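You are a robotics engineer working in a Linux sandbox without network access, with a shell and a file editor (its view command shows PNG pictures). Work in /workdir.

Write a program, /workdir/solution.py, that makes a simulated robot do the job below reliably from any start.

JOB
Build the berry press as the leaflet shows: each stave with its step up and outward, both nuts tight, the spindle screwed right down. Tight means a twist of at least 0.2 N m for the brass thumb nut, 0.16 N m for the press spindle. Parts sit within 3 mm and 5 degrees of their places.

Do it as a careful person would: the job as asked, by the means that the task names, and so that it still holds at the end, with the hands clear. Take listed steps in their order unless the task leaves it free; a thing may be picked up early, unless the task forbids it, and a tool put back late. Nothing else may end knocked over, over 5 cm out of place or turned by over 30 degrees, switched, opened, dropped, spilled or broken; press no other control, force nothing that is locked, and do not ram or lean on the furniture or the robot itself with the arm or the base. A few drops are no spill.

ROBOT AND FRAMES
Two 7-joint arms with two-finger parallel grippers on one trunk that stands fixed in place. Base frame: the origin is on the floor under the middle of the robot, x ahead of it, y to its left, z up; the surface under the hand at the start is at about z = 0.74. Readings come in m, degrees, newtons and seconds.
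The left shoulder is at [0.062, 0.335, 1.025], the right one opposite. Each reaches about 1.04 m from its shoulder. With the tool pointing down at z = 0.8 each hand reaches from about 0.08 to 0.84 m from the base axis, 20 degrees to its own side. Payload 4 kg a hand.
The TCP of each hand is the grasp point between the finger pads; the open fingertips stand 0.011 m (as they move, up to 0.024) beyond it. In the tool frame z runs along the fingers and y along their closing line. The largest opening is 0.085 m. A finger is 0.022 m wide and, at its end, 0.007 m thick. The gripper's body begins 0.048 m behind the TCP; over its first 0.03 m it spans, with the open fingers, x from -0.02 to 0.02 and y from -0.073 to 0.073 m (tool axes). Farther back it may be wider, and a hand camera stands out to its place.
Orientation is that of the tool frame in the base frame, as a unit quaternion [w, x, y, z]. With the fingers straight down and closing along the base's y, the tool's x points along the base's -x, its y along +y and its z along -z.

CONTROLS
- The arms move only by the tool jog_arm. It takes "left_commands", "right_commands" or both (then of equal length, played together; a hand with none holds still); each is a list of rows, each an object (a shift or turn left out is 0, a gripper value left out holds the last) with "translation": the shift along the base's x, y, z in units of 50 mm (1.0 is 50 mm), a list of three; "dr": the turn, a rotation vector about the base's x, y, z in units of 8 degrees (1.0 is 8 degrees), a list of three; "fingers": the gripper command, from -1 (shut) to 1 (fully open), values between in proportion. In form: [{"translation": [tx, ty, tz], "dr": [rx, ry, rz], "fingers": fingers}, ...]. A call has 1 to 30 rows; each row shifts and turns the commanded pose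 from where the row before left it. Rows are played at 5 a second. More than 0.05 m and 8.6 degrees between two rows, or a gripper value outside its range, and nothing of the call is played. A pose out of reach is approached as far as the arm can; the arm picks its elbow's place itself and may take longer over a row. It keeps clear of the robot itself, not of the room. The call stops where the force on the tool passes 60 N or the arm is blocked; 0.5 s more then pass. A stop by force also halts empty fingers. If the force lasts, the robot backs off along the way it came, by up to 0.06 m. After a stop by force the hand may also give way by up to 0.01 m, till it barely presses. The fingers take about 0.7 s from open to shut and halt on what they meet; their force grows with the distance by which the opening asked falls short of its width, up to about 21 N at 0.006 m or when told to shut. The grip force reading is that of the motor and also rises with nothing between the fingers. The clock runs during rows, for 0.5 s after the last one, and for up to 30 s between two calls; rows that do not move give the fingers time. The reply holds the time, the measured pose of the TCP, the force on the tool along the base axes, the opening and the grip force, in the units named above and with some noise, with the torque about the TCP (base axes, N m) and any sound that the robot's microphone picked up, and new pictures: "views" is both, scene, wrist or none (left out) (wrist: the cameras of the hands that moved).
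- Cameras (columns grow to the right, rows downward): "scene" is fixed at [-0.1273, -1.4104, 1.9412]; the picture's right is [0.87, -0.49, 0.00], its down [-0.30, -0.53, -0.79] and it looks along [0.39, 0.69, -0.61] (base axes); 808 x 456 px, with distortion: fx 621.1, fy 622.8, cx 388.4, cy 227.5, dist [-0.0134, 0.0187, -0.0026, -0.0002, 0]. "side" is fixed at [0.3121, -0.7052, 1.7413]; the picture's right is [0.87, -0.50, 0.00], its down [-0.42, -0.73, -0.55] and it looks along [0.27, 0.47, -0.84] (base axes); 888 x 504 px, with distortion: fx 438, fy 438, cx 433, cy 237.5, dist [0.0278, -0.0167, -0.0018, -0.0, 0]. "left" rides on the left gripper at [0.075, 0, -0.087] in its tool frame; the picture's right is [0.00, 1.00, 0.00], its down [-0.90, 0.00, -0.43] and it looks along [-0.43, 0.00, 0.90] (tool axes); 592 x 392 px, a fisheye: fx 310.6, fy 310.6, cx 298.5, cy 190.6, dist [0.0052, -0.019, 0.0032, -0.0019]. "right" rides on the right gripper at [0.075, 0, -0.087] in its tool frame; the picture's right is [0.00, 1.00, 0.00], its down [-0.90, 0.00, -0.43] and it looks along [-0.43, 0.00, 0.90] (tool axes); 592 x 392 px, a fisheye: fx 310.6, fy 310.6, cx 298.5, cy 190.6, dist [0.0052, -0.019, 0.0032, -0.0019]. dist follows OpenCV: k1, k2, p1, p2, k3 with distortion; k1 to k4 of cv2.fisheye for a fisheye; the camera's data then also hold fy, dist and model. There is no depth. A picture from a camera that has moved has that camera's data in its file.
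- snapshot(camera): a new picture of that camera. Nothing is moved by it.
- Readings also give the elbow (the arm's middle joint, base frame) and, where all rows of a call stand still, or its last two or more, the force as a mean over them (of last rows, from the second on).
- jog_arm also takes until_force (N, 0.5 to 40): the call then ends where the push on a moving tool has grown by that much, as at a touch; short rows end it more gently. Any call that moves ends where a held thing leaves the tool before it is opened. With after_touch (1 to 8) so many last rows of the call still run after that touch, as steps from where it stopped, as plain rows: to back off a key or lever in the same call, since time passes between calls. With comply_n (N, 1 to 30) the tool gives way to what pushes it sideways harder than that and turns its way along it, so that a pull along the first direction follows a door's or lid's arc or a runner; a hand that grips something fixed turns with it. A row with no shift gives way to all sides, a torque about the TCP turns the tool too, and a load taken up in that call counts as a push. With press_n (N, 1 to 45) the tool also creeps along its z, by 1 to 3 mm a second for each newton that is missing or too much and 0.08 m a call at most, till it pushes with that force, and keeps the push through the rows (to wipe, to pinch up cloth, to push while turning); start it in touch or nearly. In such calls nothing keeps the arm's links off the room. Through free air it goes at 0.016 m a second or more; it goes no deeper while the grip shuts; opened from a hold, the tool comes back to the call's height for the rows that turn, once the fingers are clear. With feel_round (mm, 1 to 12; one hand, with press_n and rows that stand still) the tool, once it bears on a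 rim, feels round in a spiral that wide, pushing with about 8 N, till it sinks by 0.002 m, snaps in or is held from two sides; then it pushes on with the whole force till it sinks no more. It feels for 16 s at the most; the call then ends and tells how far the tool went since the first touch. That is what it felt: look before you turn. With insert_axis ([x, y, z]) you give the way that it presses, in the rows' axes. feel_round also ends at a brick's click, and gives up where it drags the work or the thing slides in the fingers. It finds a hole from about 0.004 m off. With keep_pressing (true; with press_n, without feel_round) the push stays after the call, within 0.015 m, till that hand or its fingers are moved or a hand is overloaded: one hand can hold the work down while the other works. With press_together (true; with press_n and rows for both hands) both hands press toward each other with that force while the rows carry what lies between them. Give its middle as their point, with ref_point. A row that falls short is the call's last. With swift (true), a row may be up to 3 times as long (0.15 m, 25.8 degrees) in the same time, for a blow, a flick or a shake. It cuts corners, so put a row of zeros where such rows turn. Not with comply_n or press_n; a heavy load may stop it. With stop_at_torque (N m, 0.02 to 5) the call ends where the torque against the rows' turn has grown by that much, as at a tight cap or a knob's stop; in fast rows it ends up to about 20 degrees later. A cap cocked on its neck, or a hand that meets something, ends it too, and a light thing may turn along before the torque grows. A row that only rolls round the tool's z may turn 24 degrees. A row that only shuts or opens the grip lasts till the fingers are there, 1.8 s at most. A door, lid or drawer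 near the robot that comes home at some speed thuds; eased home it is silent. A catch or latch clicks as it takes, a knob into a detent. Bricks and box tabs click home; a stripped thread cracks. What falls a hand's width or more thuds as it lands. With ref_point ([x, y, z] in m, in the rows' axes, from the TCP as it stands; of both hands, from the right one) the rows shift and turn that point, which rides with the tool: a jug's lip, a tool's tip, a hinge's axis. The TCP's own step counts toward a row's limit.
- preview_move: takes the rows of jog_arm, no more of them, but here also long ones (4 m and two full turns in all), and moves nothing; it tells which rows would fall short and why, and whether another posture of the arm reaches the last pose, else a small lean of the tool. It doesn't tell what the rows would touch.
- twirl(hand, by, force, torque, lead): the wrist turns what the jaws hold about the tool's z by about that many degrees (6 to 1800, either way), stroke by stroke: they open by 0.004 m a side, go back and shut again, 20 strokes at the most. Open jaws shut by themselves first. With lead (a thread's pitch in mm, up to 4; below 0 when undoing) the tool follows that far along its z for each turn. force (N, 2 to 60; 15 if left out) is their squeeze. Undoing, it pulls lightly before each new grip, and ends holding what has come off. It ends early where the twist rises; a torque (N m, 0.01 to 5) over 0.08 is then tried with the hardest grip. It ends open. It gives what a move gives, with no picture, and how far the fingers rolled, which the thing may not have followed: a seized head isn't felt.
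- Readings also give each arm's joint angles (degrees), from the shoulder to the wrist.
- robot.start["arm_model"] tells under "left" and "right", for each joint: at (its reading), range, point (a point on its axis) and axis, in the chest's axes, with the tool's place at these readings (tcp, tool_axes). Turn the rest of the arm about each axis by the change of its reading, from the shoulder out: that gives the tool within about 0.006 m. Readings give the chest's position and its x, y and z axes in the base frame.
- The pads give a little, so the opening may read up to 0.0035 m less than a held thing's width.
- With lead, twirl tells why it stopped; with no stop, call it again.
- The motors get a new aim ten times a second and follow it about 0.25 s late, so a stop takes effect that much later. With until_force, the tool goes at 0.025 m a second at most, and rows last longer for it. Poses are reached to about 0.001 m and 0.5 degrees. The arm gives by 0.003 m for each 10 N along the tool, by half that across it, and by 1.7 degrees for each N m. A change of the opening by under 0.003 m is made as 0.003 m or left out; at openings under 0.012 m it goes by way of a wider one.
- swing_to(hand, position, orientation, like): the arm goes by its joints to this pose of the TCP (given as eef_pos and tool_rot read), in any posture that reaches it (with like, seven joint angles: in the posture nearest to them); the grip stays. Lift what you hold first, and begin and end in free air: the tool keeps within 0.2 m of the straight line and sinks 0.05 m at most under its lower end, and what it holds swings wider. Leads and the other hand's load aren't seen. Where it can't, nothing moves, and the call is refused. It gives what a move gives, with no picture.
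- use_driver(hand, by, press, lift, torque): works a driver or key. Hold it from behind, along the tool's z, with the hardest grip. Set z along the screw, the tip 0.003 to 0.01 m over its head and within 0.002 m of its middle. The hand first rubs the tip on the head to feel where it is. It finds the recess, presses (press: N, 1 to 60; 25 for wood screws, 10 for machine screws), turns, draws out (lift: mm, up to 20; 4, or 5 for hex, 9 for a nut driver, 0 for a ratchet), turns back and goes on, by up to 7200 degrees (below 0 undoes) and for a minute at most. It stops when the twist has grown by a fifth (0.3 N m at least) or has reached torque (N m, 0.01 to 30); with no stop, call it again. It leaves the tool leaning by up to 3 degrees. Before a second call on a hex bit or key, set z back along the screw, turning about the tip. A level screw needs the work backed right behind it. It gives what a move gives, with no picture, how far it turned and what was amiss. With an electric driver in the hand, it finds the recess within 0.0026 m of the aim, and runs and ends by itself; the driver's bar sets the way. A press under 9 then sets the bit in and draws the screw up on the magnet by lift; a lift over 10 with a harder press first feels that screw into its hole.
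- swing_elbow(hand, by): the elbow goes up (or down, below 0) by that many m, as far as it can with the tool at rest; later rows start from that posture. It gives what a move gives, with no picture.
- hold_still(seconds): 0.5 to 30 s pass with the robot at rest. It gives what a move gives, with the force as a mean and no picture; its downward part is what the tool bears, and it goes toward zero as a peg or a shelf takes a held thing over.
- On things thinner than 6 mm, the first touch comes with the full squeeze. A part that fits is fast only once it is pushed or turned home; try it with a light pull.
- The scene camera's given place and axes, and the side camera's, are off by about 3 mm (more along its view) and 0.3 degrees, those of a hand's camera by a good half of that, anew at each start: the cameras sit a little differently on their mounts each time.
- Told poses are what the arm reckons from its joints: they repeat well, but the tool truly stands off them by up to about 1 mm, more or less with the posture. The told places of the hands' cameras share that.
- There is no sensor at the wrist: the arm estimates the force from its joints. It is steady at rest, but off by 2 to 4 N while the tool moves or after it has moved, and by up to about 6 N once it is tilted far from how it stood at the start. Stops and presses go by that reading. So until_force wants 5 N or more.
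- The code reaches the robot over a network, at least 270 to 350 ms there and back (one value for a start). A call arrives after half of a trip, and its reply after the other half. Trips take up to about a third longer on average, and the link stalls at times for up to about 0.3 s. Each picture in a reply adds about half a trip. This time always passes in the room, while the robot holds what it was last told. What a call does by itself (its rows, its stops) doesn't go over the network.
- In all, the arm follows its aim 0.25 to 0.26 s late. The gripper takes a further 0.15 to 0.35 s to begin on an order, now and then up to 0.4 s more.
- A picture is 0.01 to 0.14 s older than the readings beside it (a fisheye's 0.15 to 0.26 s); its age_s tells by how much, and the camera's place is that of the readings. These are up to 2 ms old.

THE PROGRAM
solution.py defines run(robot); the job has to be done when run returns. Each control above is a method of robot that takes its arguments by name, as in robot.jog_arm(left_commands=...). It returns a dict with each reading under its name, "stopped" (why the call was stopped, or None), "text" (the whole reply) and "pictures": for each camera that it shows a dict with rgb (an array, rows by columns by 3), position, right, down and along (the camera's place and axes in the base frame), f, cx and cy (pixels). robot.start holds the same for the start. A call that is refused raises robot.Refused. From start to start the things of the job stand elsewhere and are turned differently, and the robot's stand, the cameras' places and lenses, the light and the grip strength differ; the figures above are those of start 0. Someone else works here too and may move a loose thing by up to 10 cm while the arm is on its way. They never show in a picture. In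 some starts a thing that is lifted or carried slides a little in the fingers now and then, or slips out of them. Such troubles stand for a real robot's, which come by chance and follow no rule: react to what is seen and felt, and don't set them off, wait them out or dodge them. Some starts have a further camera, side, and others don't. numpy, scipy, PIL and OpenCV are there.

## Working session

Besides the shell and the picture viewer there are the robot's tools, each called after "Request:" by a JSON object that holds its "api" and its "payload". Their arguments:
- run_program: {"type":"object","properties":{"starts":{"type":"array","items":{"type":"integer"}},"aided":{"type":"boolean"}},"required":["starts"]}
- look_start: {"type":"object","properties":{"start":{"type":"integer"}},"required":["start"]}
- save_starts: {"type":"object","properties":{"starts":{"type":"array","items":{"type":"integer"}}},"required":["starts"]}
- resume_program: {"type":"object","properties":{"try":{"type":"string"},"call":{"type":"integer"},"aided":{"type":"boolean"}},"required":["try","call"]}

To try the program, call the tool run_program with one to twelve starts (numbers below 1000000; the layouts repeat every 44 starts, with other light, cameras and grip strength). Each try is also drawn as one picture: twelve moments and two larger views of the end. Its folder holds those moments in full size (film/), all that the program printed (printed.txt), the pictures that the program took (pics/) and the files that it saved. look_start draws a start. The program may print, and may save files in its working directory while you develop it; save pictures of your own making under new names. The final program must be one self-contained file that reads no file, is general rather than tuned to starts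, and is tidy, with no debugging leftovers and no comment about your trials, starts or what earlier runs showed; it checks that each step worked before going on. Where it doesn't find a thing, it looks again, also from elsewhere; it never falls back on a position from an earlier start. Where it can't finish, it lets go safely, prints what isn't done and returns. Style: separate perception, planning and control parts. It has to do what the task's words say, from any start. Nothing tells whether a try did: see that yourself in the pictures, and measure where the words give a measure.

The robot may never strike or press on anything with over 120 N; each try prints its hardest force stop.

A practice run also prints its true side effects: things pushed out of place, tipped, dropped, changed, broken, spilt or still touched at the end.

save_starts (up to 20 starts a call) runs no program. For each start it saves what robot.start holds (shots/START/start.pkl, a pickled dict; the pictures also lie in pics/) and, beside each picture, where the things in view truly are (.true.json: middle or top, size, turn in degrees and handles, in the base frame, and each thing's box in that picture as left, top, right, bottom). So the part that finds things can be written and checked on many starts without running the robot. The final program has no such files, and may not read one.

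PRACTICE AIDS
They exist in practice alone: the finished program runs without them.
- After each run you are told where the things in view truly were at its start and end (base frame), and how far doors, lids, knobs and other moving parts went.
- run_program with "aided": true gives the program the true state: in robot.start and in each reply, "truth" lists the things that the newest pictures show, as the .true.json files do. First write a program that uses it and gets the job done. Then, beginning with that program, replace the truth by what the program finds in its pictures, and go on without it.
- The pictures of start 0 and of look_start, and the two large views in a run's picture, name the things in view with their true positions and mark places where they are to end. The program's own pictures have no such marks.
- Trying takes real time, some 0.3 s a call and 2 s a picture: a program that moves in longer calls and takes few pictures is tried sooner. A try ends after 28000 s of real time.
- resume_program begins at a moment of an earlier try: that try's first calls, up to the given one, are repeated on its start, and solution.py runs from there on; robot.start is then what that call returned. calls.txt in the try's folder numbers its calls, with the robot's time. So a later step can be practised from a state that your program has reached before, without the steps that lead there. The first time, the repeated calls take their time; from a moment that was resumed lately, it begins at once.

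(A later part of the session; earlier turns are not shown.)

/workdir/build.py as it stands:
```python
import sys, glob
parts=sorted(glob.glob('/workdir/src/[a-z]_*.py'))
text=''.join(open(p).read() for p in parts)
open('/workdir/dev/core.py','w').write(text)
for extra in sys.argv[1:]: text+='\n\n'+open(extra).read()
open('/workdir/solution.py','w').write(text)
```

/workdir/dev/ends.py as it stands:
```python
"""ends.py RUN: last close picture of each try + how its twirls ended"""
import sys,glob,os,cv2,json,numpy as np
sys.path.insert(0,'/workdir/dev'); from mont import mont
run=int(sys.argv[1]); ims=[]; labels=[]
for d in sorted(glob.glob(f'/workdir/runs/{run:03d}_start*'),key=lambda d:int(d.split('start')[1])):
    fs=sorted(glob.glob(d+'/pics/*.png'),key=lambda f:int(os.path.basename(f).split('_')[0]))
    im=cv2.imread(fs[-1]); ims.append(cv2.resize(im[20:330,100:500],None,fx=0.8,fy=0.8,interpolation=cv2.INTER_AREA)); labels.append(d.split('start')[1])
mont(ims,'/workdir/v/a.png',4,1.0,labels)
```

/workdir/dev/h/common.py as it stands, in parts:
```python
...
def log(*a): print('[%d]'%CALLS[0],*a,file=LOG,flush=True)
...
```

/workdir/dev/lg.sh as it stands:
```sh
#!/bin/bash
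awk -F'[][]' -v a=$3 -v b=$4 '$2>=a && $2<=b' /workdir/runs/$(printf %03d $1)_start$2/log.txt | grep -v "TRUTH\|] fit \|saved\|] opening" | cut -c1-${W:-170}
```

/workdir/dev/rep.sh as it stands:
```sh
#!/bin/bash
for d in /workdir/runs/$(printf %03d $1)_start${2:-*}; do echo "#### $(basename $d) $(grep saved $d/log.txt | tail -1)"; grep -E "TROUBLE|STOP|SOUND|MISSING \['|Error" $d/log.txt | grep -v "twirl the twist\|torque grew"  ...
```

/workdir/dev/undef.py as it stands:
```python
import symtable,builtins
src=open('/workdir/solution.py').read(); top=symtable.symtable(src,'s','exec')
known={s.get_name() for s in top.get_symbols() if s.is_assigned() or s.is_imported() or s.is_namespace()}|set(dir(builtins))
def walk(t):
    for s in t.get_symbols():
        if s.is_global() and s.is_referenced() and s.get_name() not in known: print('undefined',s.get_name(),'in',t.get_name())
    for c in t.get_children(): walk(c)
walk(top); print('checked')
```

```bash
cd /workdir; N=12 W=170 dev/rep.sh 79; python3 dev/errs.py 79 | tail -15; python3 dev/ends.py 79; for s in 81 125 257 78 82 83; do echo "## $s"; grep -v TRUTH runs/079_start$s/log.txt | grep -E "\] grip |STOP jog.*left the tool" | grep -B1 "left the tool" | cut -c1-150; done
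```

```text
#### 079_start125 [1189] saved 28 clock 2790.1 real 1963
[28] survey base[0.5667 0.0329 0.7400 y172.7 t0.0] leaflet[0.7516 0.0072 0.7400 y13.4 t0.0] rack[0.6080 -0.2636 0.7400 y166.4 t0.0] pan[0.5809 0.2948 0.7400 y179.4 t0.0] 
[28] TROUBLE not seen: spindle  go find_parts
[55] survey  MISSING ['spindle']
[107] STOP jog_arm stopped in row 3 (left hand): the held thing left the tool
[107] TROUBLE the left hand stopped in row 3 (left hand): the held thing left the tool < set_aside set_down travel travel move
[133] survey  MISSING ['beam']
[485] TROUBLE the fingers did not get hold of the hoop < fit_hoop obtain take close_on close_on
[821] STOP jog_arm stopped in row 1 (right hand): the held thing left the tool
[821] TROUBLE the nut 1 has slipped out of the fingers < go start_nut obtain take measure_load
[849] survey  MISSING ['nut 1']
#### 079_start257 [979] saved 28 clock 2417.9 real 1741
[28] survey base[0.5643 0.0318 0.7400 y173.0 t0.0] leaflet[0.7490 0.0074 0.7400 y13.5 t0.0] rack[0.6062 -0.2642 0.7400 y166.4 t0.0] pan[0.5771 0.2963 0.7400 y179.7 t0.0] 
[28] TROUBLE not seen: spindle  go find_parts
[55] survey  MISSING ['spindle']
[111] STOP jog_arm stopped in row 5 (left hand): the held thing left the tool
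[111] TROUBLE the left hand stopped in row 5 (left hand): the held thing left the tool < set_aside set_down travel travel move
[137] survey  MISSING ['beam']
[548] TROUBLE the stamp is not seen where it was < insert obtain take reach_for measure
#### 079_start76 [935] saved 28 clock 2166.8 real 1543
#### 079_start78 [920] saved 28 clock 2202.4 real 1580
[572] STOP jog_arm stopped in row 15 (left hand): the held thing left the tool
[572] TROUBLE the left hand stopped in row 15 (left hand): the held thing left the tool < fit_beam line_up travel travel move
[599] survey  MISSING ['beam']
#### 079_start79 [1171] saved 28 clock 2738.8 real 1866
[135] TROUBLE the pan is not seen where it was < insert obtain take reach_for measure
[162] survey  MISSING ['pan']
#### 079_start80 [864] saved 28 clock 2068.2 real 1524
#### 079_start81 [1132] saved 28 clock 2525.9 real 1869
[28] survey base[0.5630 0.0320 0.7400 y172.8 t0.0] leaflet[0.7487 0.0044 0.7400 y13.8 t0.0] rack[0.6048 -0.2651 0.7400 y166.5 t0.0] pan[0.5743 0.2950 0.7400 y179.9 t0.0] 
[28] TROUBLE not seen: spindle  go find_parts
[55] survey  MISSING ['spindle']
[111] STOP jog_arm stopped in row 10 (left hand): the held thing left the tool
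[111] TROUBLE the left hand stopped in row 10 (left hand): the held thing left the tool < set_aside set_down travel travel move
[137] survey  MISSING ['beam']
#### 079_start82 [977] saved 28 clock 2359.4 real 1676
[510] STOP jog_arm stopped in row 20 (left hand): the held thing left the tool
[510] TROUBLE the left hand stopped in row 20 (left hand): the held thing left the tool < seat line_up travel travel move
[537] survey  MISSING ['post 1']
#### 079_start83 [1202] saved 28 clock 2753.6 real 1939
[160] STOP jog_arm stopped in row 5 (left hand): the held thing left the tool
[160] TROUBLE the left hand stopped in row 5 (left hand): the held thing left the tool < seat line_up travel travel move
[187] survey  MISSING ['pan']
[928] TROUBLE the right hand falls short of its aim < obtain set_aside take reach_for move
[961] TROUBLE the right hand falls short of its aim < obtain set_aside take reach_for move
[988] survey  MISSING ['spindle']
[1032] STOP jog_arm stopped in row 1 (right hand): the held thing left the tool
[1032] TROUBLE the spindle has slipped out of the fingers < go start_spindle obtain take measure_load
[1058] survey  MISSING ['spindle']
#### 079_start84 [958] saved 28 clock 2267.0 real 1603
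#### 079_start85 [975] saved 28 clock 2296.4 real 1589
#### 079_start86 [902] saved 28 clock 2182.7 real 1600
start125 28 pan(1.1 0.1|0.0) hoop(-0.1 1.0|0) stamp(0.0 0.0|0) staves(0.5 0.2|1.4)
start257 28 pan(1.0 1.1|0.0) hoop(0.0 0.0|0) stamp(0.9 1.1|0) staves(0.6 1.0|2.0)
_start76 28 pan(0.0 -0.4|-1.0) hoop(0.0 -1.0|0) stamp(0.0 -1.0|0) staves(0.0 -0.3|1.2)
_start78 28 pan(-1.0 -0.9|1.0) hoop(0.0 0.0|0) stamp(-1.0 0.1|0) staves(-0.8 -0.5|1.6)
_start79 28 pan(1.1 1.1|0.0) hoop(0.1 2.0|0) stamp(0.1 2.0|0) staves(0.8 1.0|2.0)
_start80 28 pan(0.3 0.1|1.0) hoop(0.7 -0.7|0) stamp(-0.0 -1.4|0) staves(-0.3 0.0|1.3)
_start81 28 pan(0.0 0.7|1.0) hoop(1.0 0.1|0) stamp(-0.1 1.0|0) staves(0.4 0.5|1.3)
_start82 28 pan(0.5 0.3|-1.0) hoop(0.0 0.0|0) stamp(-0.7 -1.2|0) staves(-0.0 -0.0|1.1)
_start83 28 pan(-0.0 -0.3|0.0) hoop(-0.0 -1.0|0) stamp(0.0 0.0|0) staves(-0.4 -0.6|1.3)
_start84 28 pan(0.6 1.2|0.0) hoop(0.8 0.6|0) stamp(0.0 0.0|0) staves(0.3 0.8|1.5)
_start85 28 pan(-1.0 -0.0|0.0) hoop(0.0 1.0|0) stamp(-1.0 0.0|0) staves(-0.9 -0.2|1.6)
_start86 28 pan(-1.0 -0.0|0.0) hoop(0.0 0.0|0) stamp(0.0 0.0|0) staves(-0.7 -0.0|1.6)
## 81
[107] grip beam left miss [-0.5  0.1  0.2] [0.4173 0.0801 0.7663 y-85.7 t180.0] lean0
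[111] STOP jog_arm stopped in row 10 (left hand): the held thing left the tool; the commanded pose is now the measured one
## 125
[103] grip beam left miss [ 0.2 -0.2  0.3] [0.4185 0.0802 0.7659 y-85.6 t180.0] lean0
[107] STOP jog_arm stopped in row 3 (left hand): the held thing left the tool; the commanded pose is now the measured one
--
[818] grip nut 1 right miss [-0.7 -0.2 -0.5] [0.4070 -0.1564 0.7669 y-55.3 t180.0] lean0
[821] STOP jog_arm stopped in row 1 (right hand): the held thing left the tool; the commanded pose is now the measured one
## 257
[107] grip beam left miss [-0.1 -0.3  0.1] [0.4184 0.0803 0.7652 y-85.8 t180.0] lean0
[111] STOP jog_arm stopped in row 5 (left hand): the held thing left the tool; the commanded pose is now the measured one
## 78
[568] grip beam left miss [ 0.  -0.3 -1. ] [0.4524 0.5067 0.7659 y60.0 t180.0] lean0
[572] STOP jog_arm stopped in row 15 (left hand): the held thing left the tool; the commanded pose is now the measured one
## 82
[506] grip post 1 left miss [-0.6 -0.3  0.7] [0.3456 0.3761 0.8519 y86.9 t160.0] lean20
[510] STOP jog_arm stopped in row 20 (left hand): the held thing left the tool; the commanded pose is now the measured one
## 83
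[156] grip pan left miss [-0.5  0.5 -0.8] [0.7077 0.2888 0.7725 y23.0 t150.0] lean30
[160] STOP jog_arm stopped in row 5 (left hand): the held thing left the tool; the commanded pose is now the measured one
--
[1029] grip spindle right miss [ 0.  -0.4 -0. ] [0.5446 -0.2789 0.7678 y59.5 t138.3] lean42
[1032] STOP jog_arm stopped in row 1 (right hand): the held thing left the tool; the commanded pose is now the measured one
```

View /workdir/v/a.png

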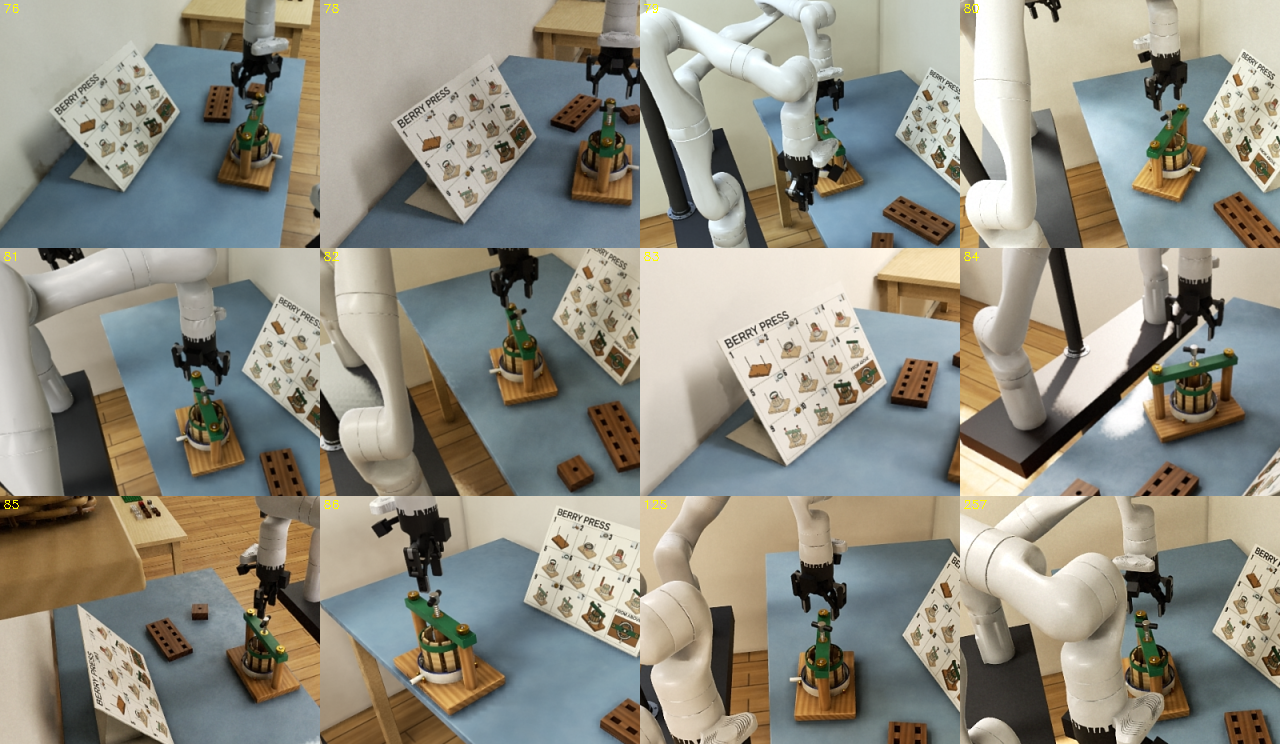

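```bash
cd /workdir; dev/lg.sh 79 81 98 140 | cut -c1-190; echo; dev/lg.sh 79 125 100 108 | cut -c1-190; echo; dev/lg.sh 79 257 104 112 | cut -c1-190; echo; echo all beam grips with lever; cat > /tmp/e1.py <<'E'
import re,glob,numpy as np
for f in sorted(glob.glob('/workdir/runs/0[67]*_start*/log.txt')):
    run=f.split('/')[3]
    if run[:3] in('060','061','062','064','069','072','074'): continue
    L=[l for l in open(f) if 'TRUTH' not in l]; last=None
    for i,l in enumerate(L):
        m=re.search(r'plan_move beam \[(\S+) (\S+) (\S+) y\S+ t(\S+)\]',l)
        if m: last=np.array(m.groups(),float)
        m=re.search(r'grip beam (\w+) miss \[.*?\] \[(\S+) (\S+) (\S+) y(\S+) t\S+ lean(\S+)',l)
        if m and last is not None:
            p=np.array(m.groups()[1:3],float); out='ok'
            for k in L[i+1:i+12]:
                if 'left the tool' in k or 'slid' in k: out='SLIP'; break
                if 'touch' in k: break
            held=[k.split('locate_held beam')[1].strip()[:60] for k in L[i+1:i+4] if 'locate_held beam' in k]
            print(run,'lever %.0f'%(1000*np.linalg.norm(p-last[:2])),'lean',m.group(6),out,held[:1]); last=None
E
python3 /tmp/e1.py
```

```text
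[98] locate base 2 [-1.6  2.5  0. ][ 0.   0.  -0.1] 0.82 950 <measure
[98] plan_move beam [0.4152 0.1070 0.7400 y94.5 t0.0] -> ('left', '[0.4940 0.5490 0.7400 y180.0 t0.0]')
[101] locate beam 1 [-2.  -0.4  0. ][ 0.   0.  -0.3] 0.83 385 <measure
[106] settle 4 [ 0.  -0.5 -0.5] [ 0.  -0.5 -0.1] [-0.3 -0.   0.4]
[107] touch [  0.   0. -22.] False went -21.7 [0.4171 0.0803 0.7661 y-85.8 t179.7] [-0.8  1.5 -0.1]
[107] grip beam left miss [-0.5  0.1  0.2] [0.4173 0.0801 0.7663 y-85.7 t180.0] lean0
[110] locate_held beam 1 [-0.2  0.7  0.3][-0.1 -0.2 -0.3] 0.97 381 <measure_load
[111] STOP jog_arm stopped in row 10 (left hand): the held thing left the tool; the commanded pose is now the measured one
[111] TROUBLE the left hand stopped in row 10 (left hand): the held thing left the tool; the commanded pose is now the measured one < set_aside set_down travel travel mov
[112] touch [0. 0. 0.] False went 0.2 [0.2400 -0.4997 1.0808 y-45.0 t179.9] [0.9 0.1 0. ]
[113] touch [0. 0. 0.] False went 0.0 [0.3591 0.3306 0.8002 y136.6 t0.1] [-0.6 -0.4 -2.5]
[137] survey  MISSING ['beam']
[137] hunt beam 10 [0.3683 0.2620 0.7400 y-57.8 t0.0] mid [0.368 0.262 0.751] 12s

[101] locate beam 1 [-1.7  2.4  0. ][ 0.   0.  -0.1] 0.94 384 <measure
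[102] settle 0 [-0.2  0.2 -0.1] [-0.2  0.2 -0.1] [0. 0. 0.]
[103] touch [  0.   0. -22.] False went -21.6 [0.4187 0.0800 0.7662 y-85.5 t179.8] [-0.1 -1.1  1.4]
[103] grip beam left miss [ 0.2 -0.2  0.3] [0.4185 0.0802 0.7659 y-85.6 t180.0] lean0
[106] locate_held beam 1 [0.1 0.3 0. ][-0.1 -0.1 -0.1] 0.92 380 <measure_load
[107] STOP jog_arm stopped in row 3 (left hand): the held thing left the tool; the commanded pose is now the measured one
[107] TROUBLE the left hand stopped in row 3 (left hand): the held thing left the tool; the commanded pose is now the measured one < set_aside set_down travel travel move
[108] touch [0. 0. 0.] False went 0.0 [0.2399 -0.5001 1.0797 y-44.9 t179.9] [-3.3  0.5  0.7]

[106] settle 4 [ 0.1 -0.8  0.5] [-0.4 -0.5  0.6] [-0.4  0.1 -0.7]
[107] touch [  0.   0. -22.] False went -22.5 [0.4186 0.0800 0.7660 y-86.0 t179.9] [-1.2  0.   0. ]
[107] grip beam left miss [-0.1 -0.3  0.1] [0.4184 0.0803 0.7652 y-85.8 t180.0] lean0
[110] locate_held beam 1 [0.1 0.2 0. ][ 0. -0.  0.] 0.99 376 <measure_load
[111] STOP jog_arm stopped in row 5 (left hand): the held thing left the tool; the commanded pose is now the measured one
[111] TROUBLE the left hand stopped in row 5 (left hand): the held thing left the tool; the commanded pose is now the measured one < set_aside set_down travel travel move
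[112] touch [0. 0. 0.] False went 0.1 [0.2401 -0.5006 1.0798 y-44.8 t179.7] [ 0.1 -0.2 -1.5]

all beam grips with lever
063_start1 lever 27 lean 0 ok ['1 [ 1.4  0.4 -1.6][0.  0.8 0. ] 0.94 381 <measure_load']
063_start13 lever 24 lean 0 ok ['1 [ 2.   0.4 -1.7][ 0.   0.3 -0.3] 0.95 382 <measure_load']
063_start16 lever 23 lean 0 ok ['1 [-1.9  0.1 -1.3][ 0.3 -0.5 -0.2] 0.89 380 <measure_load']
063_start18 lever 26 lean 0 ok ['1 [ 2.7  0.3 -1.8][-0.1  0.5 -0.3] 0.96 378 <measure_load']
063_start22 lever 26 lean 0 ok ['1 [-2.5 -0.4 -1.8][-0.  -0.4  0.2] 0.93 383 <measure_load']
063_start22 lever 43 lean 15 ok ['1 [-0.4 -0.4  5.6][-0.3 -2.   0. ] 0.81 270 <measure_load']
063_start22 lever 33 lean 15 ok ['1 [ 0.  -0.4  1.1][-0.1 -0.5  0.1] 0.94 262 <measure_load']
063_start22 lever 24 lean 0 SLIP ['1 [ 0.1 -0.3  1.5][-0.1 -0.5  0.1] 0.85 267 <measure_load']
063_start26 lever 26 lean 0 ok ['1 [ 1.3 -0.1 -1.2][ 0.1  0.5 -0.2] 1.00 380 <measure_load']
063_start27 lever 27 lean 0 ok ['1 [ 2.1  0.2 -1.6][-0.   0.2  0. ] 0.99 383 <measure_load']
063_start29 lever 24 lean 0 SLIP []
063_start29 lever 1 lean 0 ok ['1 [-2.2 -0.1 -1.4][ 0.2 -0.4 -0.1] 0.93 405 <measure_load']
063_start29 lever 1 lean 1 ok ['1 [0.  0.1 0.2][ 0.  -0.2  0.1] 0.97 260 <measure_load']
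063_start29 lever 25 lean 0 ok ['1 [-0.   0.6  1.5][ 0.1 -0.1  0.3] 0.98 265 <measure_load']
063_start29 lever 1 lean 0 ok ['1 [-0.   0.3  1.2][0.1 0.3 0. ] 0.94 266 <measure_load']
063_start29 lever 25 lean 0 ok ['1 [-0.1  0.3  1.1][ 0.   0.8 -0.1] 0.99 264 <measure_load']
063_start29 lever 31 lean 15 ok ['1 [-0.   0.3  0.7][ 0.   0.2 -0. ] 1.00 257 <measure_load']
063_start29 lever 4 lean 15 SLIP []
063_start30 lever 23 lean 0 ok ['1 [ 2.4 -0.4 -2.1][ 0.3  0.3 -0.1] 0.93 382 <measure_load']
065_start55 lever 31 lean 15 ok ['1 [ 1.4  0.2 -0.7][-0.1 -0.1  0.1] 0.91 368 <measure_load']
066_start44 lever 2 lean 0 ok ['1 [ 2.2  0.4 -1.9][-0.3  0.7 -0.1] 0.93 405 <measure_load']
066_start46 lever 24 lean 0 ok ['1 [-1.9 -0.1 -1.3][ 0.4 -0.1 -0.3] 0.95 385 <measure_load']
066_start47 lever 25 lean 0 ok ['1 [-1.9  0.3 -1.5][ 0.1 -0.4  0. ] 0.93 386 <measure_load']
066_start48 lever 23 lean 0 SLIP []
066_start48 lever 1 lean 0 ok ['1 [-2.  -0.3 -1.7][ 0.4 -0.2 -0. ] 0.92 402 <measure_load']
066_start49 lever 26 lean 0 ok ['1 [-1.6  0.1 -1.1][0.4 0.4 0.2] 0.82 427 <measure_load']
066_start50 lever 27 lean 0 ok ['1 [ 2.   0.  -1.8][-0.   0.4 -0.2] 0.92 381 <measure_load']
066_start51 lever 5 lean 0 ok ['1 [ 2.3 -0.2 -1.9][-0.2  1.1 -0.4] 0.89 405 <measure_load']
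066_start51 lever 17 lean 30 ok ['1 [25.6  0.6  1.2][0.7 0.4 0.4] 1.00 221 <measure_load']
066_start51 lever 28 lean 60 ok ['1 [-1.2  0.2 -0.8][ 0.4 -0.8 -0. ] 0.86 416 <measure_load']
066_start52 lever 27 lean 0 ok ['1 [ 2.6  0.5 -2. ][ 0.   0.2 -0. ] 0.92 378 <measure_load']
066_start53 lever 28 lean 0 ok ['1 [ 2.3  0.2 -1.8][0.3 0.5 0.1] 0.91 382 <measure_load']
066_start54 lever 23 lean 0 ok ['1 [ 2.6  0.2 -2. ][-0.1  0.1  0. ] 0.90 384 <measure_load']
066_start56 lever 27 lean 0 SLIP ['1 [ 2.3  0.7 -1.2][0.  0.3 0.1] 0.85 381 <measure_load']
066_start58 lever 27 lean 0 ok ['1 [ 2.1  0.2 -1.7][-0.1  0.4 -0.2] 0.91 379 <measure_load']
068_start59 lever 26 lean 0 ok ['1 [0.7 0.3 0.1][-0.1 -0.2 -0.1] 0.95 379 <measure_load']
068_start61 lever 24 lean 0 ok ['1 [ 0.   0.6 -0.1][-0.  -0.2 -0.2] 0.98 427 <measure_load']
068_start63 lever 26 lean 0 ok ['1 [-0.8 -0.4 -0.7][ 0.3  0.4 -0.2] 0.95 380 <measure_load']
068_start64 lever 22 lean 0 ok ['1 [ 0.2 -0.1  0.3][0.1 0.5 0.2] 0.95 377 <measure_load']
068_start66 lever 26 lean 0 ok ['1 [-0.8 -0.4 -0.4][-0.   0.   0.2] 0.98 378 <measure_load']
068_start67 lever 27 lean 0 ok ['1 [0.1 0.3 0.1][-0.2 -0.2 -0.3] 0.99 382 <measure_load']
068_start71 lever 26 lean 0 ok ['1 [0.4 0.5 0. ][-0.1 -0.5 -0.1] 0.99 381 <measure_load']
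068_start72 lever 26 lean 0 ok ['1 [ 0.5 -0.2 -0.1][ 0.1 -0.1  0.1] 0.98 380 <measure_load']
068_start88 lever 2 lean 0 ok ['1 [0.2 0.1 0.1][-0.1 -0.3 -0.3] 1.00 399 <measure_load']
068_start91 lever 24 lean 0 ok ['1 [ 0.2 -0.5  0.9][0.2 0.9 0.3] 0.92 382 <measure_load']
068_start92 lever 23 lean 0 ok ['1 [-0.9 -0.2 -0.7][-0.1  0.2  0.1] 0.98 377 <measure_load']
070_start63 lever 26 lean 0 ok ['1 [-0.7 -0.3 -0.7][ 0.2  0.4 -0.2] 0.96 379 <measure_load']
070_start71 lever 26 lean 0 ok ['1 [0.2 0.6 0.4][-0.1 -0.4  0.1] 0.98 381 <measure_load']
070_start75 lever 26 lean 0 ok ['1 [0.3 0.7 0.1][-0.3 -0.4 -0. ] 0.98 381 <measure_load']
071_start100 lever 25 lean 0 ok ['1 [0.  0.7 0.6][-0.2 -0.5 -0.1] 0.94 381 <measure_load']
071_start101 lever 25 lean 0 ok ['1 [0.5 0.2 0. ][ 0.  -0.3 -0.1] 1.00 382 <measure_load']
071_start102 lever 23 lean 0 ok ['1 [ 0.2  0.  -0.1][-0.2 -0.3 -0. ] 0.98 384 <measure_load']
071_start89 lever 29 lean 0 ok ['1 [0.2 0.2 0.1][-0.   0.1 -0. ] 0.94 380 <measure_load']
071_start90 lever 22 lean 0 ok ['1 [-0.  -0.3  0.8][ 0.   0.7 -0.2] 0.91 383 <measure_load']
071_start93 lever 25 lean 0 ok ['1 [-0.6  0.1 -0.5][0.4 1.1 0.1] 1.00 430 <measure_load']
071_start94 lever 26 lean 0 ok ['1 [ 0.5  0.4 -0.1][-0.2 -0.5  0. ] 0.96 381 <measure_load']
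071_start95 lever 24 lean 0 ok ['1 [-0.3 -0.1  0.1][ 0.   0.2 -0.2] 0.99 381 <measure_load']
071_start96 lever 24 lean 0 ok ['1 [ 0.6 -0.2  0.4][0.3 0.3 0. ] 1.00 381 <measure_load']
071_start97 lever 25 lean 0 ok ['1 [ 0.7  0.5 -0.2][-0.3 -0.1 -0.2] 0.97 381 <measure_load']
071_start98 lever 26 lean 0 ok ['1 [0.5 0.  0.3][-0.1 -0.5 -0.2] 0.96 379 <measure_load']
071_start99 lever 29 lean 15 ok ['1 [ 0.  -0.2  0.2][-0.   0.6  0.1] 1.00 419 <measure_load']
075_start0 lever 3 lean 0 ok ['1 [0.3 0.4 0.2][-0.2 -0.5 -0.1] 0.97 399 <measure_load']
075_start140 lever 25 lean 0 ok ['1 [-0.1 -0.1  0.1][-0.1 -0.4 -0.1] 0.96 377 <measure_load']
075_start141 lever 27 lean 0 ok ['1 [-0.2  0.2  0.1][-0.2 -0.2 -0.2] 0.98 378 <measure_load']
075_start143 lever 32 lean 15 ok ['1 [ 1.   0.2 -0.5][0.1 0.2 0. ] 0.95 363 <measure_load']
075_start148 lever 25 lean 0 ok ['1 [-0.3 -0.2  0.6][-0.2  0.9 -0.1] 0.86 381 <measure_load']
075_start5 lever 24 lean 0 ok ['1 [-0.4  0.2 -0.2][ 0.5  0.3 -0.2] 1.00 425 <measure_load']
076_start151 lever 23 lean 0 ok ['1 [-0.4  0.1  0.1][ 0.6  0.3 -0.1] 0.93 378 <measure_load']
076_start152 lever 26 lean 0 ok ['1 [-0.2  0.4 -0.1][ 0.2  0.2 -0.1] 1.00 384 <measure_load']
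076_start154 lever 25 lean 0 ok ['1 [-1.  -0.3 -0.6][ 0.2 -0.  -0.2] 0.98 381 <measure_load']
076_start155 lever 25 lean 0 ok ['1 [ 0.1  0.4 -0.2][-0.1 -0.1  0.1] 0.99 426 <measure_load']
076_start158 lever 25 lean 0 ok ['1 [ 0.3  0.4 -0.1][-0.4 -0.1 -0.1] 0.99 381 <measure_load']
076_start159 lever 24 lean 0 ok ['1 [ 0.4  0.2 -0.3][-0.1 -0.1 -0. ] 0.91 379 <measure_load']
076_start160 lever 26 lean 0 ok ['1 [-0.  -0.5  0. ][0.2 0.  0.3] 0.98 381 <measure_load']
076_start161 lever 26 lean 0 ok ['1 [-1.1  0.1  0. ][0.1 0.6 0. ] 0.98 376 <measure_load']
076_start162 lever 27 lean 0 ok ['1 [ 0.5  0.1 -0.1][-0.  -0.3 -0.2] 0.98 378 <measure_load']
079_start125 lever 27 lean 0 SLIP ['1 [0.1 0.3 0. ][-0.1 -0.1 -0.1] 0.92 380 <measure_load']
079_start125 lever 1 lean 0 ok ['1 [-0.8 -0.3 -0.1][ 0.   0.6 -0.3] 0.98 403 <measure_load']
079_start257 lever 27 lean 0 SLIP ['1 [0.1 0.2 0. ][ 0. -0.  0.] 0.99 376 <measure_load']
079_start257 lever 29 lean 15 ok ['1 [ 0.8 -0.1  0.3][-0.3 -0.1 -0.3] 0.97 356 <measure_load']
079_start76 lever 24 lean 0 ok ['1 [ 0.  -0.   0.1][ 0.5  0.2 -0.1] 0.97 380 <measure_load']
079_start78 lever 24 lean 0 ok ['1 [0.  0.4 0.2][-0.3 -0.2 -0.3] 0.97 377 <measure_load']
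079_start79 lever 24 lean 0 ok ['1 [-0.5 -0.  -0.3][-0.1 -0.   0.1] 1.00 379 <measure_load']
079_start81 lever 27 lean 0 SLIP ['1 [-0.2  0.7  0.3][-0.1 -0.2 -0.3] 0.97 381 <measure_load']
079_start82 lever 2 lean 0 ok ['1 [0.3 0.1 0.2][-0.1 -0.3 -0. ] 0.99 403 <measure_load']
079_start83 lever 25 lean 0 ok ['1 [ 0.4  0.4 -0.2][-0.1  0.2 -0.3] 0.98 381 <measure_load']
079_start84 lever 25 lean 0 ok ['1 [-0.3 -0.1  0.2][-0.   0.5  0.2] 0.99 381 <measure_load']
079_start85 lever 27 lean 0 ok ['1 [ 0.3  0.5 -0.2][-0.1 -0.3 -0.1] 0.98 423 <measure_load']
079_start86 lever 24 lean 0 ok ['1 [-0.3  0.3 -0.1][-0.1  0.1 -0.2] 1.00 425 <measure_load']
```

```bash
cd /workdir; dev/lg.sh 79 83 905 1100 | grep -v "settle\|presence" | cut -c1-330 | head -50
```

```text
[905] twirl 360 False {'stopped': None, 'clock': 2087.5}
[906] locate_on_axis nut 1 [-1.4 -1.4 -1.3][ 0.  0. -0.] 0.67 231 <measure_on_thread
[910] STOP twirl the twist at the wrist rose to the torque asked for
[911] twirl 360 True {'stopped': None, 'clock': 2112.2}
[912] locate_on_axis nut 1 [-0.8 -1.   0. ][ 0.  0. -0.] 0.68 231 <measure_on_thread
[915] STOP twirl the twist at the wrist rose to the torque asked for
[916] twirl 360 True {'stopped': None, 'clock': 2132.0}
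[917] locate_on_axis nut 1 [-1.2 -1.4  0.4][ 0.  0. -0.] 0.72 124 <measure_on_thread
[921] twirl 60 False {'stopped': None, 'clock': 2145.7}
[923] == step 27 starting the spindle
[923] plan_move spindle [0.5631 -0.3577 0.7460 y-106.6 t86.7] -> ('right', '[0.5160 -0.3256 0.7460 y60.0 t86.7]')
[926] locate spindle 1 [-0.1  0.3 -1. ][-1.7  0.   0.1] 0.74 251 <measure
[928] TROUBLE the right hand falls short of its aim < obtain set_aside take reach_for move
[928] SHORT [0.5629 -0.3649 0.7932 y-104.6 t176.6] want [0.5617 -0.3641 0.7896 y-105.0 t176.7] [-18.5, 47.2, -27.5, 92.2, 31.4, 49.0, -127.6] [  -2.   43.    0.   93.    
[929] touch [0. 0. 0.] False went 0.0 [0.2394 0.4999 1.0799 y45.0 t179.9] [-0.3 -0.3  0.2]
[930] touch [ 0.  0. 40.] False went 32.9 [0.5608 -0.3639 0.8261 y-104.7 t176.6] [ 1.8 -1.9 -0.9]
[943] TWISTED False left False [0.3597 0.0794 1.0700 y-28.3 t149.9] [0.2396 0.5005 1.0801 y45.0 t179.9] [47.5, -30.4, 55.2, 109.2, 24.4, 89.3, -41.7]
[943] swing left True [47.5, -30.4, 55.2, 109.2, 24.4, 89.3, -41.7]
[955] survey  MISSING []
[956] == step 27 starting the spindle
[956] plan_move spindle [0.5637 -0.3569 0.7460 y-105.0 t86.7] -> ('right', '[0.4940 -0.3940 0.7460 y90.0 t86.7]')
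[959] locate spindle 1 [0.  0.4 0.5][ 0.2  0.  -0. ] 0.63 148 <measure
[961] TROUBLE the right hand falls short of its aim < obtain set_aside take reach_for move
[961] SHORT [0.5632 -0.3644 0.7930 y74.6 t176.5] want [0.5620 -0.3647 0.7896 y74.8 t176.7] [-17.9, 46.9, -26.5, 92.4, 30.7, 48.5, 52.1] [-2. 43.  0. 93.  5. 44. 73.] 'clo
[962] touch [0. 0. 0.] False went 0.0 [0.2397 0.5001 1.0798 y45.2 t179.7] [ 0.3  0.3 -0.2]
[963] touch [ 0.  0. 40.] False went 33.8 [0.5615 -0.3653 0.8268 y74.6 t176.7] [ 0.6 -1.2  0.1]
[976] swing left False [13.4, -15.0, 43.5, 109.2, 10.4, 81.7, -17.3]
[988] survey  MISSING ['spindle']
[988] hunt spindle 10 [0.5550 -0.3544 0.7460 y-103.5 t86.7] mid [ 0.546 -0.393  0.748] 6s
[997] hunt spindle 13 [0.5614 -0.3582 0.7460 y-109.0 t86.7] mid [ 0.549 -0.395  0.748] 7s
[998] == step 27 starting the spindle
[998] plan_move spindle [0.5614 -0.3582 0.7460 y-109.0 t86.7] -> ('right', '[0.5160 -0.3256 0.7460 y60.0 t86.7]')
[1001] locate spindle 1 [-0.2 -0.  -3.2][ 0.6  0.  -0. ] 0.76 240 <measure
[1007] touch [ -0.4  -1.2 -22. ] False went -21.7 [0.5553 -0.3744 0.7675 y-109.6 t176.9] [ 1.4 -0.1  1. ]
[1007] grip spindle right miss [-0.1  0.3 -0.1] [0.5548 -0.3742 0.7676 y-109.6 t176.7] lean3
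[1010] locate_held spindle 1 [ 0.1 -0.2  1. ][0. 0. 0.] 0.64 256 <measure_load
[1012] locate_held spindle 1 [ 0.1 -0.1  0. ][0.1 0.  0. ] 0.68 256 <measure_load
[1015] touch [ -0.  -0. -25.] True went -14.4 [0.5167 -0.3250 0.7461 y59.1 t86.8] [ 0.5 -2.1  1.1]
[1022] locate beam 2 [0.1 0.4 0. ][ 0.   0.  -0.3] 0.84 569 <measure
[1025] locate spindle 1 [ 0.1 -1.2  1.3][ 0.5  0.  -0. ] 0.75 193 <measure
[1029] touch [ -7.4 -12.6 -16.4] False went -16.4 [0.5451 -0.2792 0.7681 y59.4 t138.3] [-0.7  1.3  1.4]
[1029] grip spindle right miss [ 0.  -0.4 -0. ] [0.5446 -0.2789 0.7678 y59.5 t138.3] lean42
[1032] STOP jog_arm stopped in row 1 (right hand): the held thing left the tool; the commanded pose is now the measured one
[1032] TROUBLE the spindle has slipped out of the fingers < go start_spindle obtain take measure_load
[1033] touch [0. 0. 0.] False went 0.0 [0.2403 0.4998 1.0801 y44.8 t179.9] [-0.6 -0.8  0.4]
[1034] touch [0. 0. 0.] False went 0.0 [0.5183 -0.3249 0.7759 y58.5 t86.7] [-1.2  1.  -0.8]
[1058] survey  MISSING ['spindle']
[1058] hunt spindle 10 [0.5011 -0.3302 0.7531 y148.0 t89.8] mid [ 0.522 -0.297  0.754] 4s
[1067] hunt spindle 13 [0.5074 -0.3336 0.7460 y62.2 t86.7] mid [ 0.526 -0.299  0.748] 6s
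[1068] == step 27 starting the spindle
```

```bash
cd /workdir; for s in 81 125 257; do echo "## $s"; grep -v TRUTH runs/079_start$s/log.txt | grep "hunt spindle" | head -2 | cut -c1-120; grep -v TRUTH runs/079_start$s/log.txt | sed -n '/== step 27/,/saved 27/p' | grep -v "settle" | cut -c1-125 | head -14;  grep -v TRUTH runs/079_start$s/log.txt | grep "twist -\|twist [0-9]" | tail -2 | cut -c1-80 | tr '\n' ' '; echo; done; python3 build.py; python3 dev/undef.py; python3 dev/lint.py | head; awk 'length>120' solution.py | wc -l; wc -l solution.py; grep -n "open(\|pickle\|truth\|print(" solution.py; sed -n 1,30p solution.py
```

```text
## 81
[55] hunt spindle 10 [0.4011 -0.3667 0.7400 y100.2 t0.0] mid [ 0.401 -0.366  0.78 ] 14s
[64] hunt spindle 13 [0.4018 -0.3663 0.7431 y100.1 t0.2] mid [ 0.402 -0.366  0.783] 29s
[908] == step 27 starting the spindle
[913] locate beam 2 [-0.3  0.6  0. ][0.  0.  0.2] 0.85 576 <measure
[916] locate spindle 1 [-2.3 -0.3 -0. ][-0.  -0.   0.1] 0.93 182 <measure
[922] touch [  0.1   0.  -22. ] False went -21.4 [0.4021 -0.3694 0.8211 y-79.9 t179.9] [ 0.8  0.  -0.3]
[922] grip spindle right miss [-0.1 -0.8  0.3] [0.4015 -0.3688 0.8210 y-79.8 t179.8] lean0
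[923] opening 0.056
[925] locate_held spindle 1 [ 0.1  0.  -1.3][-0. -0.  0.] 1.30 220 <measure_load
[927] locate_held spindle 1 [0.1 0.3 1.9][ 0. -0.  0.] 0.79 222 <measure_load
[927] locate beam 1 [-0.4 -0.   0. ][ 0.   0.  -0.6] 0.84 270 <line_up
[932] locate_held spindle 2 [ 6.3 -0.1 -1.9][ 0.1 -3.5 -0. ] 0.95 376 <measure_load
[936] touch [ -0.  -0. -12.] True went -2.2 [0.4716 -0.0198 0.9151 y-126.7 t0.1] [ 0.3  0.1 -0.1]
[941] locate_held spindle 2 [-0.2 -0.  -0.2][-0.2  0.2 -0.1] 1.01 365 <measure_load
[944] locate_held spindle 2 [ 0.4 -0.3  0.2][-0.1 -0.4 -0.1] 1.08 380 <measure_load
[949] touch [ -0.  -0. -12.] True went -2.0 [0.4713 -0.0195 0.9151 y-127.0 t0.2] [-0.7 -0.8  1.5]
[1127] twist 0.47 [1129] twist 0.04 
## 125
[55] hunt spindle 10 [0.4042 -0.3660 0.7400 y100.2 t0.0] mid [ 0.404 -0.366  0.78 ] 23s
[64] hunt spindle 13 [0.4028 -0.3652 0.7400 y100.0 t0.0] mid [ 0.403 -0.365  0.78 ] 18s
[1067] == step 27 starting the spindle
[1072] locate beam 2 [0.3 0.  0. ][ 0.   0.  -0.1] 0.84 571 <measure
[1075] locate spindle 1 [-2.2  2.1  0. ][0.  0.  0.4] 1.23 177 <measure
[1078] touch [  0.   0. -22.] False went -22.6 [0.4011 -0.3681 0.8170 y-79.4 t179.8] [-0.6 -0.9  3.2]
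[1078] grip spindle right miss [ 0.  -0.4 -0.7] [0.4014 -0.3680 0.8180 y-79.6 t180.0] lean0
[1079] opening 0.0559
[1081] locate_held spindle 1 [0.1 0.3 0.4][ 0. -0.  0.] 1.23 221 <measure_load
[1083] locate_held spindle 1 [-0.   0.1  0.1][ 0.  0. -0.] 1.20 221 <measure_load
[1083] locate beam 1 [0.2 0.1 0. ][ 0.   0.  -0.7] 0.83 262 <line_up
[1088] locate_held spindle 2 [ 0.1 -0.4  0.2][-0.6 -0.2 -0.8] 1.17 379 <measure_load
[1094] touch [ -0.  -0. -12.] True went -3.7 [0.4423 0.0200 0.9129 y-127.0 t0.3] [-0.3 -4.5  3.3]
[1101] saved 27 clock 2575.4 real 1822
[1184] twist 0.34 [1186] twist 0.06 
## 257
[55] hunt spindle 10 [0.4023 -0.3656 0.7400 y99.9 t0.0] mid [ 0.402 -0.365  0.78 ] 14s
[64] hunt spindle 13 [0.4018 -0.3656 0.7400 y-79.8 t0.0] mid [ 0.402 -0.366  0.78 ] 28s
[850] == step 27 starting the spindle
[855] locate beam 2 [0.2 0.4 0. ][0.  0.  0.1] 0.88 567 <measure
[858] locate spindle 1 [ 1.7 -0.7  0. ][0.  0.  0.1] 1.31 178 <measure
[862] touch [  0.   0. -22.] False went -22.5 [0.4006 -0.3673 0.8176 y-79.6 t179.7] [ 0.9  0.8 -0.5]
[862] grip spindle right miss [-0.8  0.1 -0.1] [0.4009 -0.3673 0.8184 y-79.7 t180.0] lean0
[863] opening 0.056
[865] locate_held spindle 1 [ 0.1 -0.5 -0.4][-0.1  0.  -0. ] 0.99 213 <measure_load
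[867] locate_held spindle 1 [ 0.1 -0.1  0.1][ 0. -0.  0.] 1.10 216 <measure_load
[867] locate beam 1 [ 0.1 -0.5  0. ][ 0.   0.  -0.7] 0.87 269 <line_up
[872] locate_held spindle 2 [0.9 0.2 2.3][ 0.4  0.9 -0.6] 1.19 380 <measure_load
[878] touch [ -0.  -0. -12.] True went -3.5 [0.4418 0.0218 0.9138 y53.5 t0.2] [ 0.5  0.2 -0.2]
[885] saved 27 clock 2195.8 real 1602
[974] twist 0.15 [976] twist -0.16 
checked
unused globals []
unread attributes []
unused local discount ['mask']
0
2800 solution.py
2446:                print(f"Trouble: {trouble}.")
2795:        print("The press is built.")
2797:        print(f"Giving up, as {trouble}. Not done: {', '.join(title for title, _ in steps_left)}.")
"""Builds the berry press shown on the leaflet.

The file has five parts: geometry (frames, solids, the parts' shapes), perception,
planning, control, and the job's steps. Lengths are in m, angles in degrees, and
poses are 4 x 4 matrices in the base frame.
"""
import contextlib
import copy
import functools
import itertools
import math

import cv2
import numpy as np
from scipy.optimize import least_squares
from scipy.spatial import cKDTree
from scipy.spatial.transform import Rotation

# =====================================================================================
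# Geometry
# =====================================================================================

UP = np.array([0.0, 0.0, 1.0])


class Trouble(Exception):
    """A step did not work out."""


class NoWay(Trouble):
```

```bash
cd /workdir; dev/lg.sh 79 81 949 1075 | grep -v "settle" | cut -c1-135 | head -42
```

```text
[949] touch [ -0.  -0. -12.] True went -2.0 [0.4713 -0.0195 0.9151 y-127.0 t0.2] [-0.7 -0.8  1.5]
[954] locate_held spindle 2 [ 0.4  0.2 -0.2][ 0.1 -0.2  0.1] 1.02 368 <measure_load
[957] locate_held spindle 2 [-0.3 -0.2 -0. ][-0.1  0.3 -0.1] 1.10 379 <measure_load
[964] touch [ -0.  -0. -12.] True went -1.6 [0.4738 -0.0195 0.9150 y-127.1 t0.3] [0.6 0.1 0. ]
[969] locate_held spindle 2 [ 0.2  0.2 -0.3][ 0.1 -0.   0.1] 1.00 367 <measure_load
[972] locate_held spindle 2 [-0.4 -0.2  0.6][-0.1  0.  -0.1] 1.02 381 <measure_load
[975] touch [ -0.  -0. -12.] True went -1.9 [0.4720 -0.0188 0.9153 y-126.7 t0.1] [ 1.  -0.9  0.4]
[980] locate_held spindle 2 [ 0.2  0.2 -0.4][0.1 0.1 0.1] 0.99 368 <measure_load
[983] locate_held spindle 2 [-0.3 -0.1  0.3][ 0.   0.1 -0. ] 1.07 379 <measure_load
[990] touch [ -0.  -0. -12.] True went -1.8 [0.4702 -0.0195 0.9149 y-127.1 t0.2] [ 1.8 -0.3  0.2]
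[995] locate_held spindle 2 [ 2.2 -0.1 -0.1][-0.3 -2.   0. ] 1.03 366 <measure_load
[998] locate_held spindle 2 [ 0.8 -0.1 -0.1][ 0.1 -0.5 -0.3] 1.02 375 <measure_load
[1004] touch [ -0.  -0. -12.] True went -3.5 [0.4721 -0.0195 0.9135 y-126.8 t0.3] [4.2 2.8 0.9]
[1011] == step 28 screwing the spindle down
[1015] locate_on_axis spindle 1 [ 0.2  0.4 -0.3][0.  0.  0.4] 1.35 194 <measure_on_thread
[1021] locate_on_axis spindle 1 [-0.1  0.4 -0.5][0.  0.  0.5] 1.16 249 <measure_on_thread
[1027] locate_on_axis spindle 1 [ 0.1 -0.5  0.1][ 0.   0.  -0.1] 1.13 253 <measure_on_thread
[1033] locate_on_axis spindle 1 [-0.1  0.4 -0.1][ 0.   0.  -0.6] 1.11 254 <measure_on_thread
[1039] locate_on_axis spindle 1 [-0.1 -0.6 -0.1][ 0.   0.  -0.1] 1.11 251 <measure_on_thread
[1045] locate_on_axis spindle 1 [-0.2  0.6  0.2][0.  0.  0.3] 1.09 254 <measure_on_thread
[1051] locate_on_axis spindle 1 [ 0.  -0.4 -0.2][0.  0.  0.1] 1.14 247 <measure_on_thread
[1059] locate_on_axis spindle 1 [-0.   0.5  0.1][ 0.   0.  -0.4] 1.08 254 <measure_on_thread
[1068] locate_on_axis spindle 1 [ 0.1 -0.3  0.2][ 0.   0.  -0.2] 1.06 253 <measure_on_thread
[1074] locate_on_axis spindle 1 [-0.1  0.3 -0.3][0. 0. 0.] 1.03 255 <measure_on_thread
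```

```bash
cd /workdir; python3 build.py; cp solution.py /tmp/sol_080.py; rm -rf /tmp/src_080; cp -r src /tmp/src_080; md5sum solution.py
```

```text
7d23a5f761a876de7f84cd31d28a3582  solution.py
```

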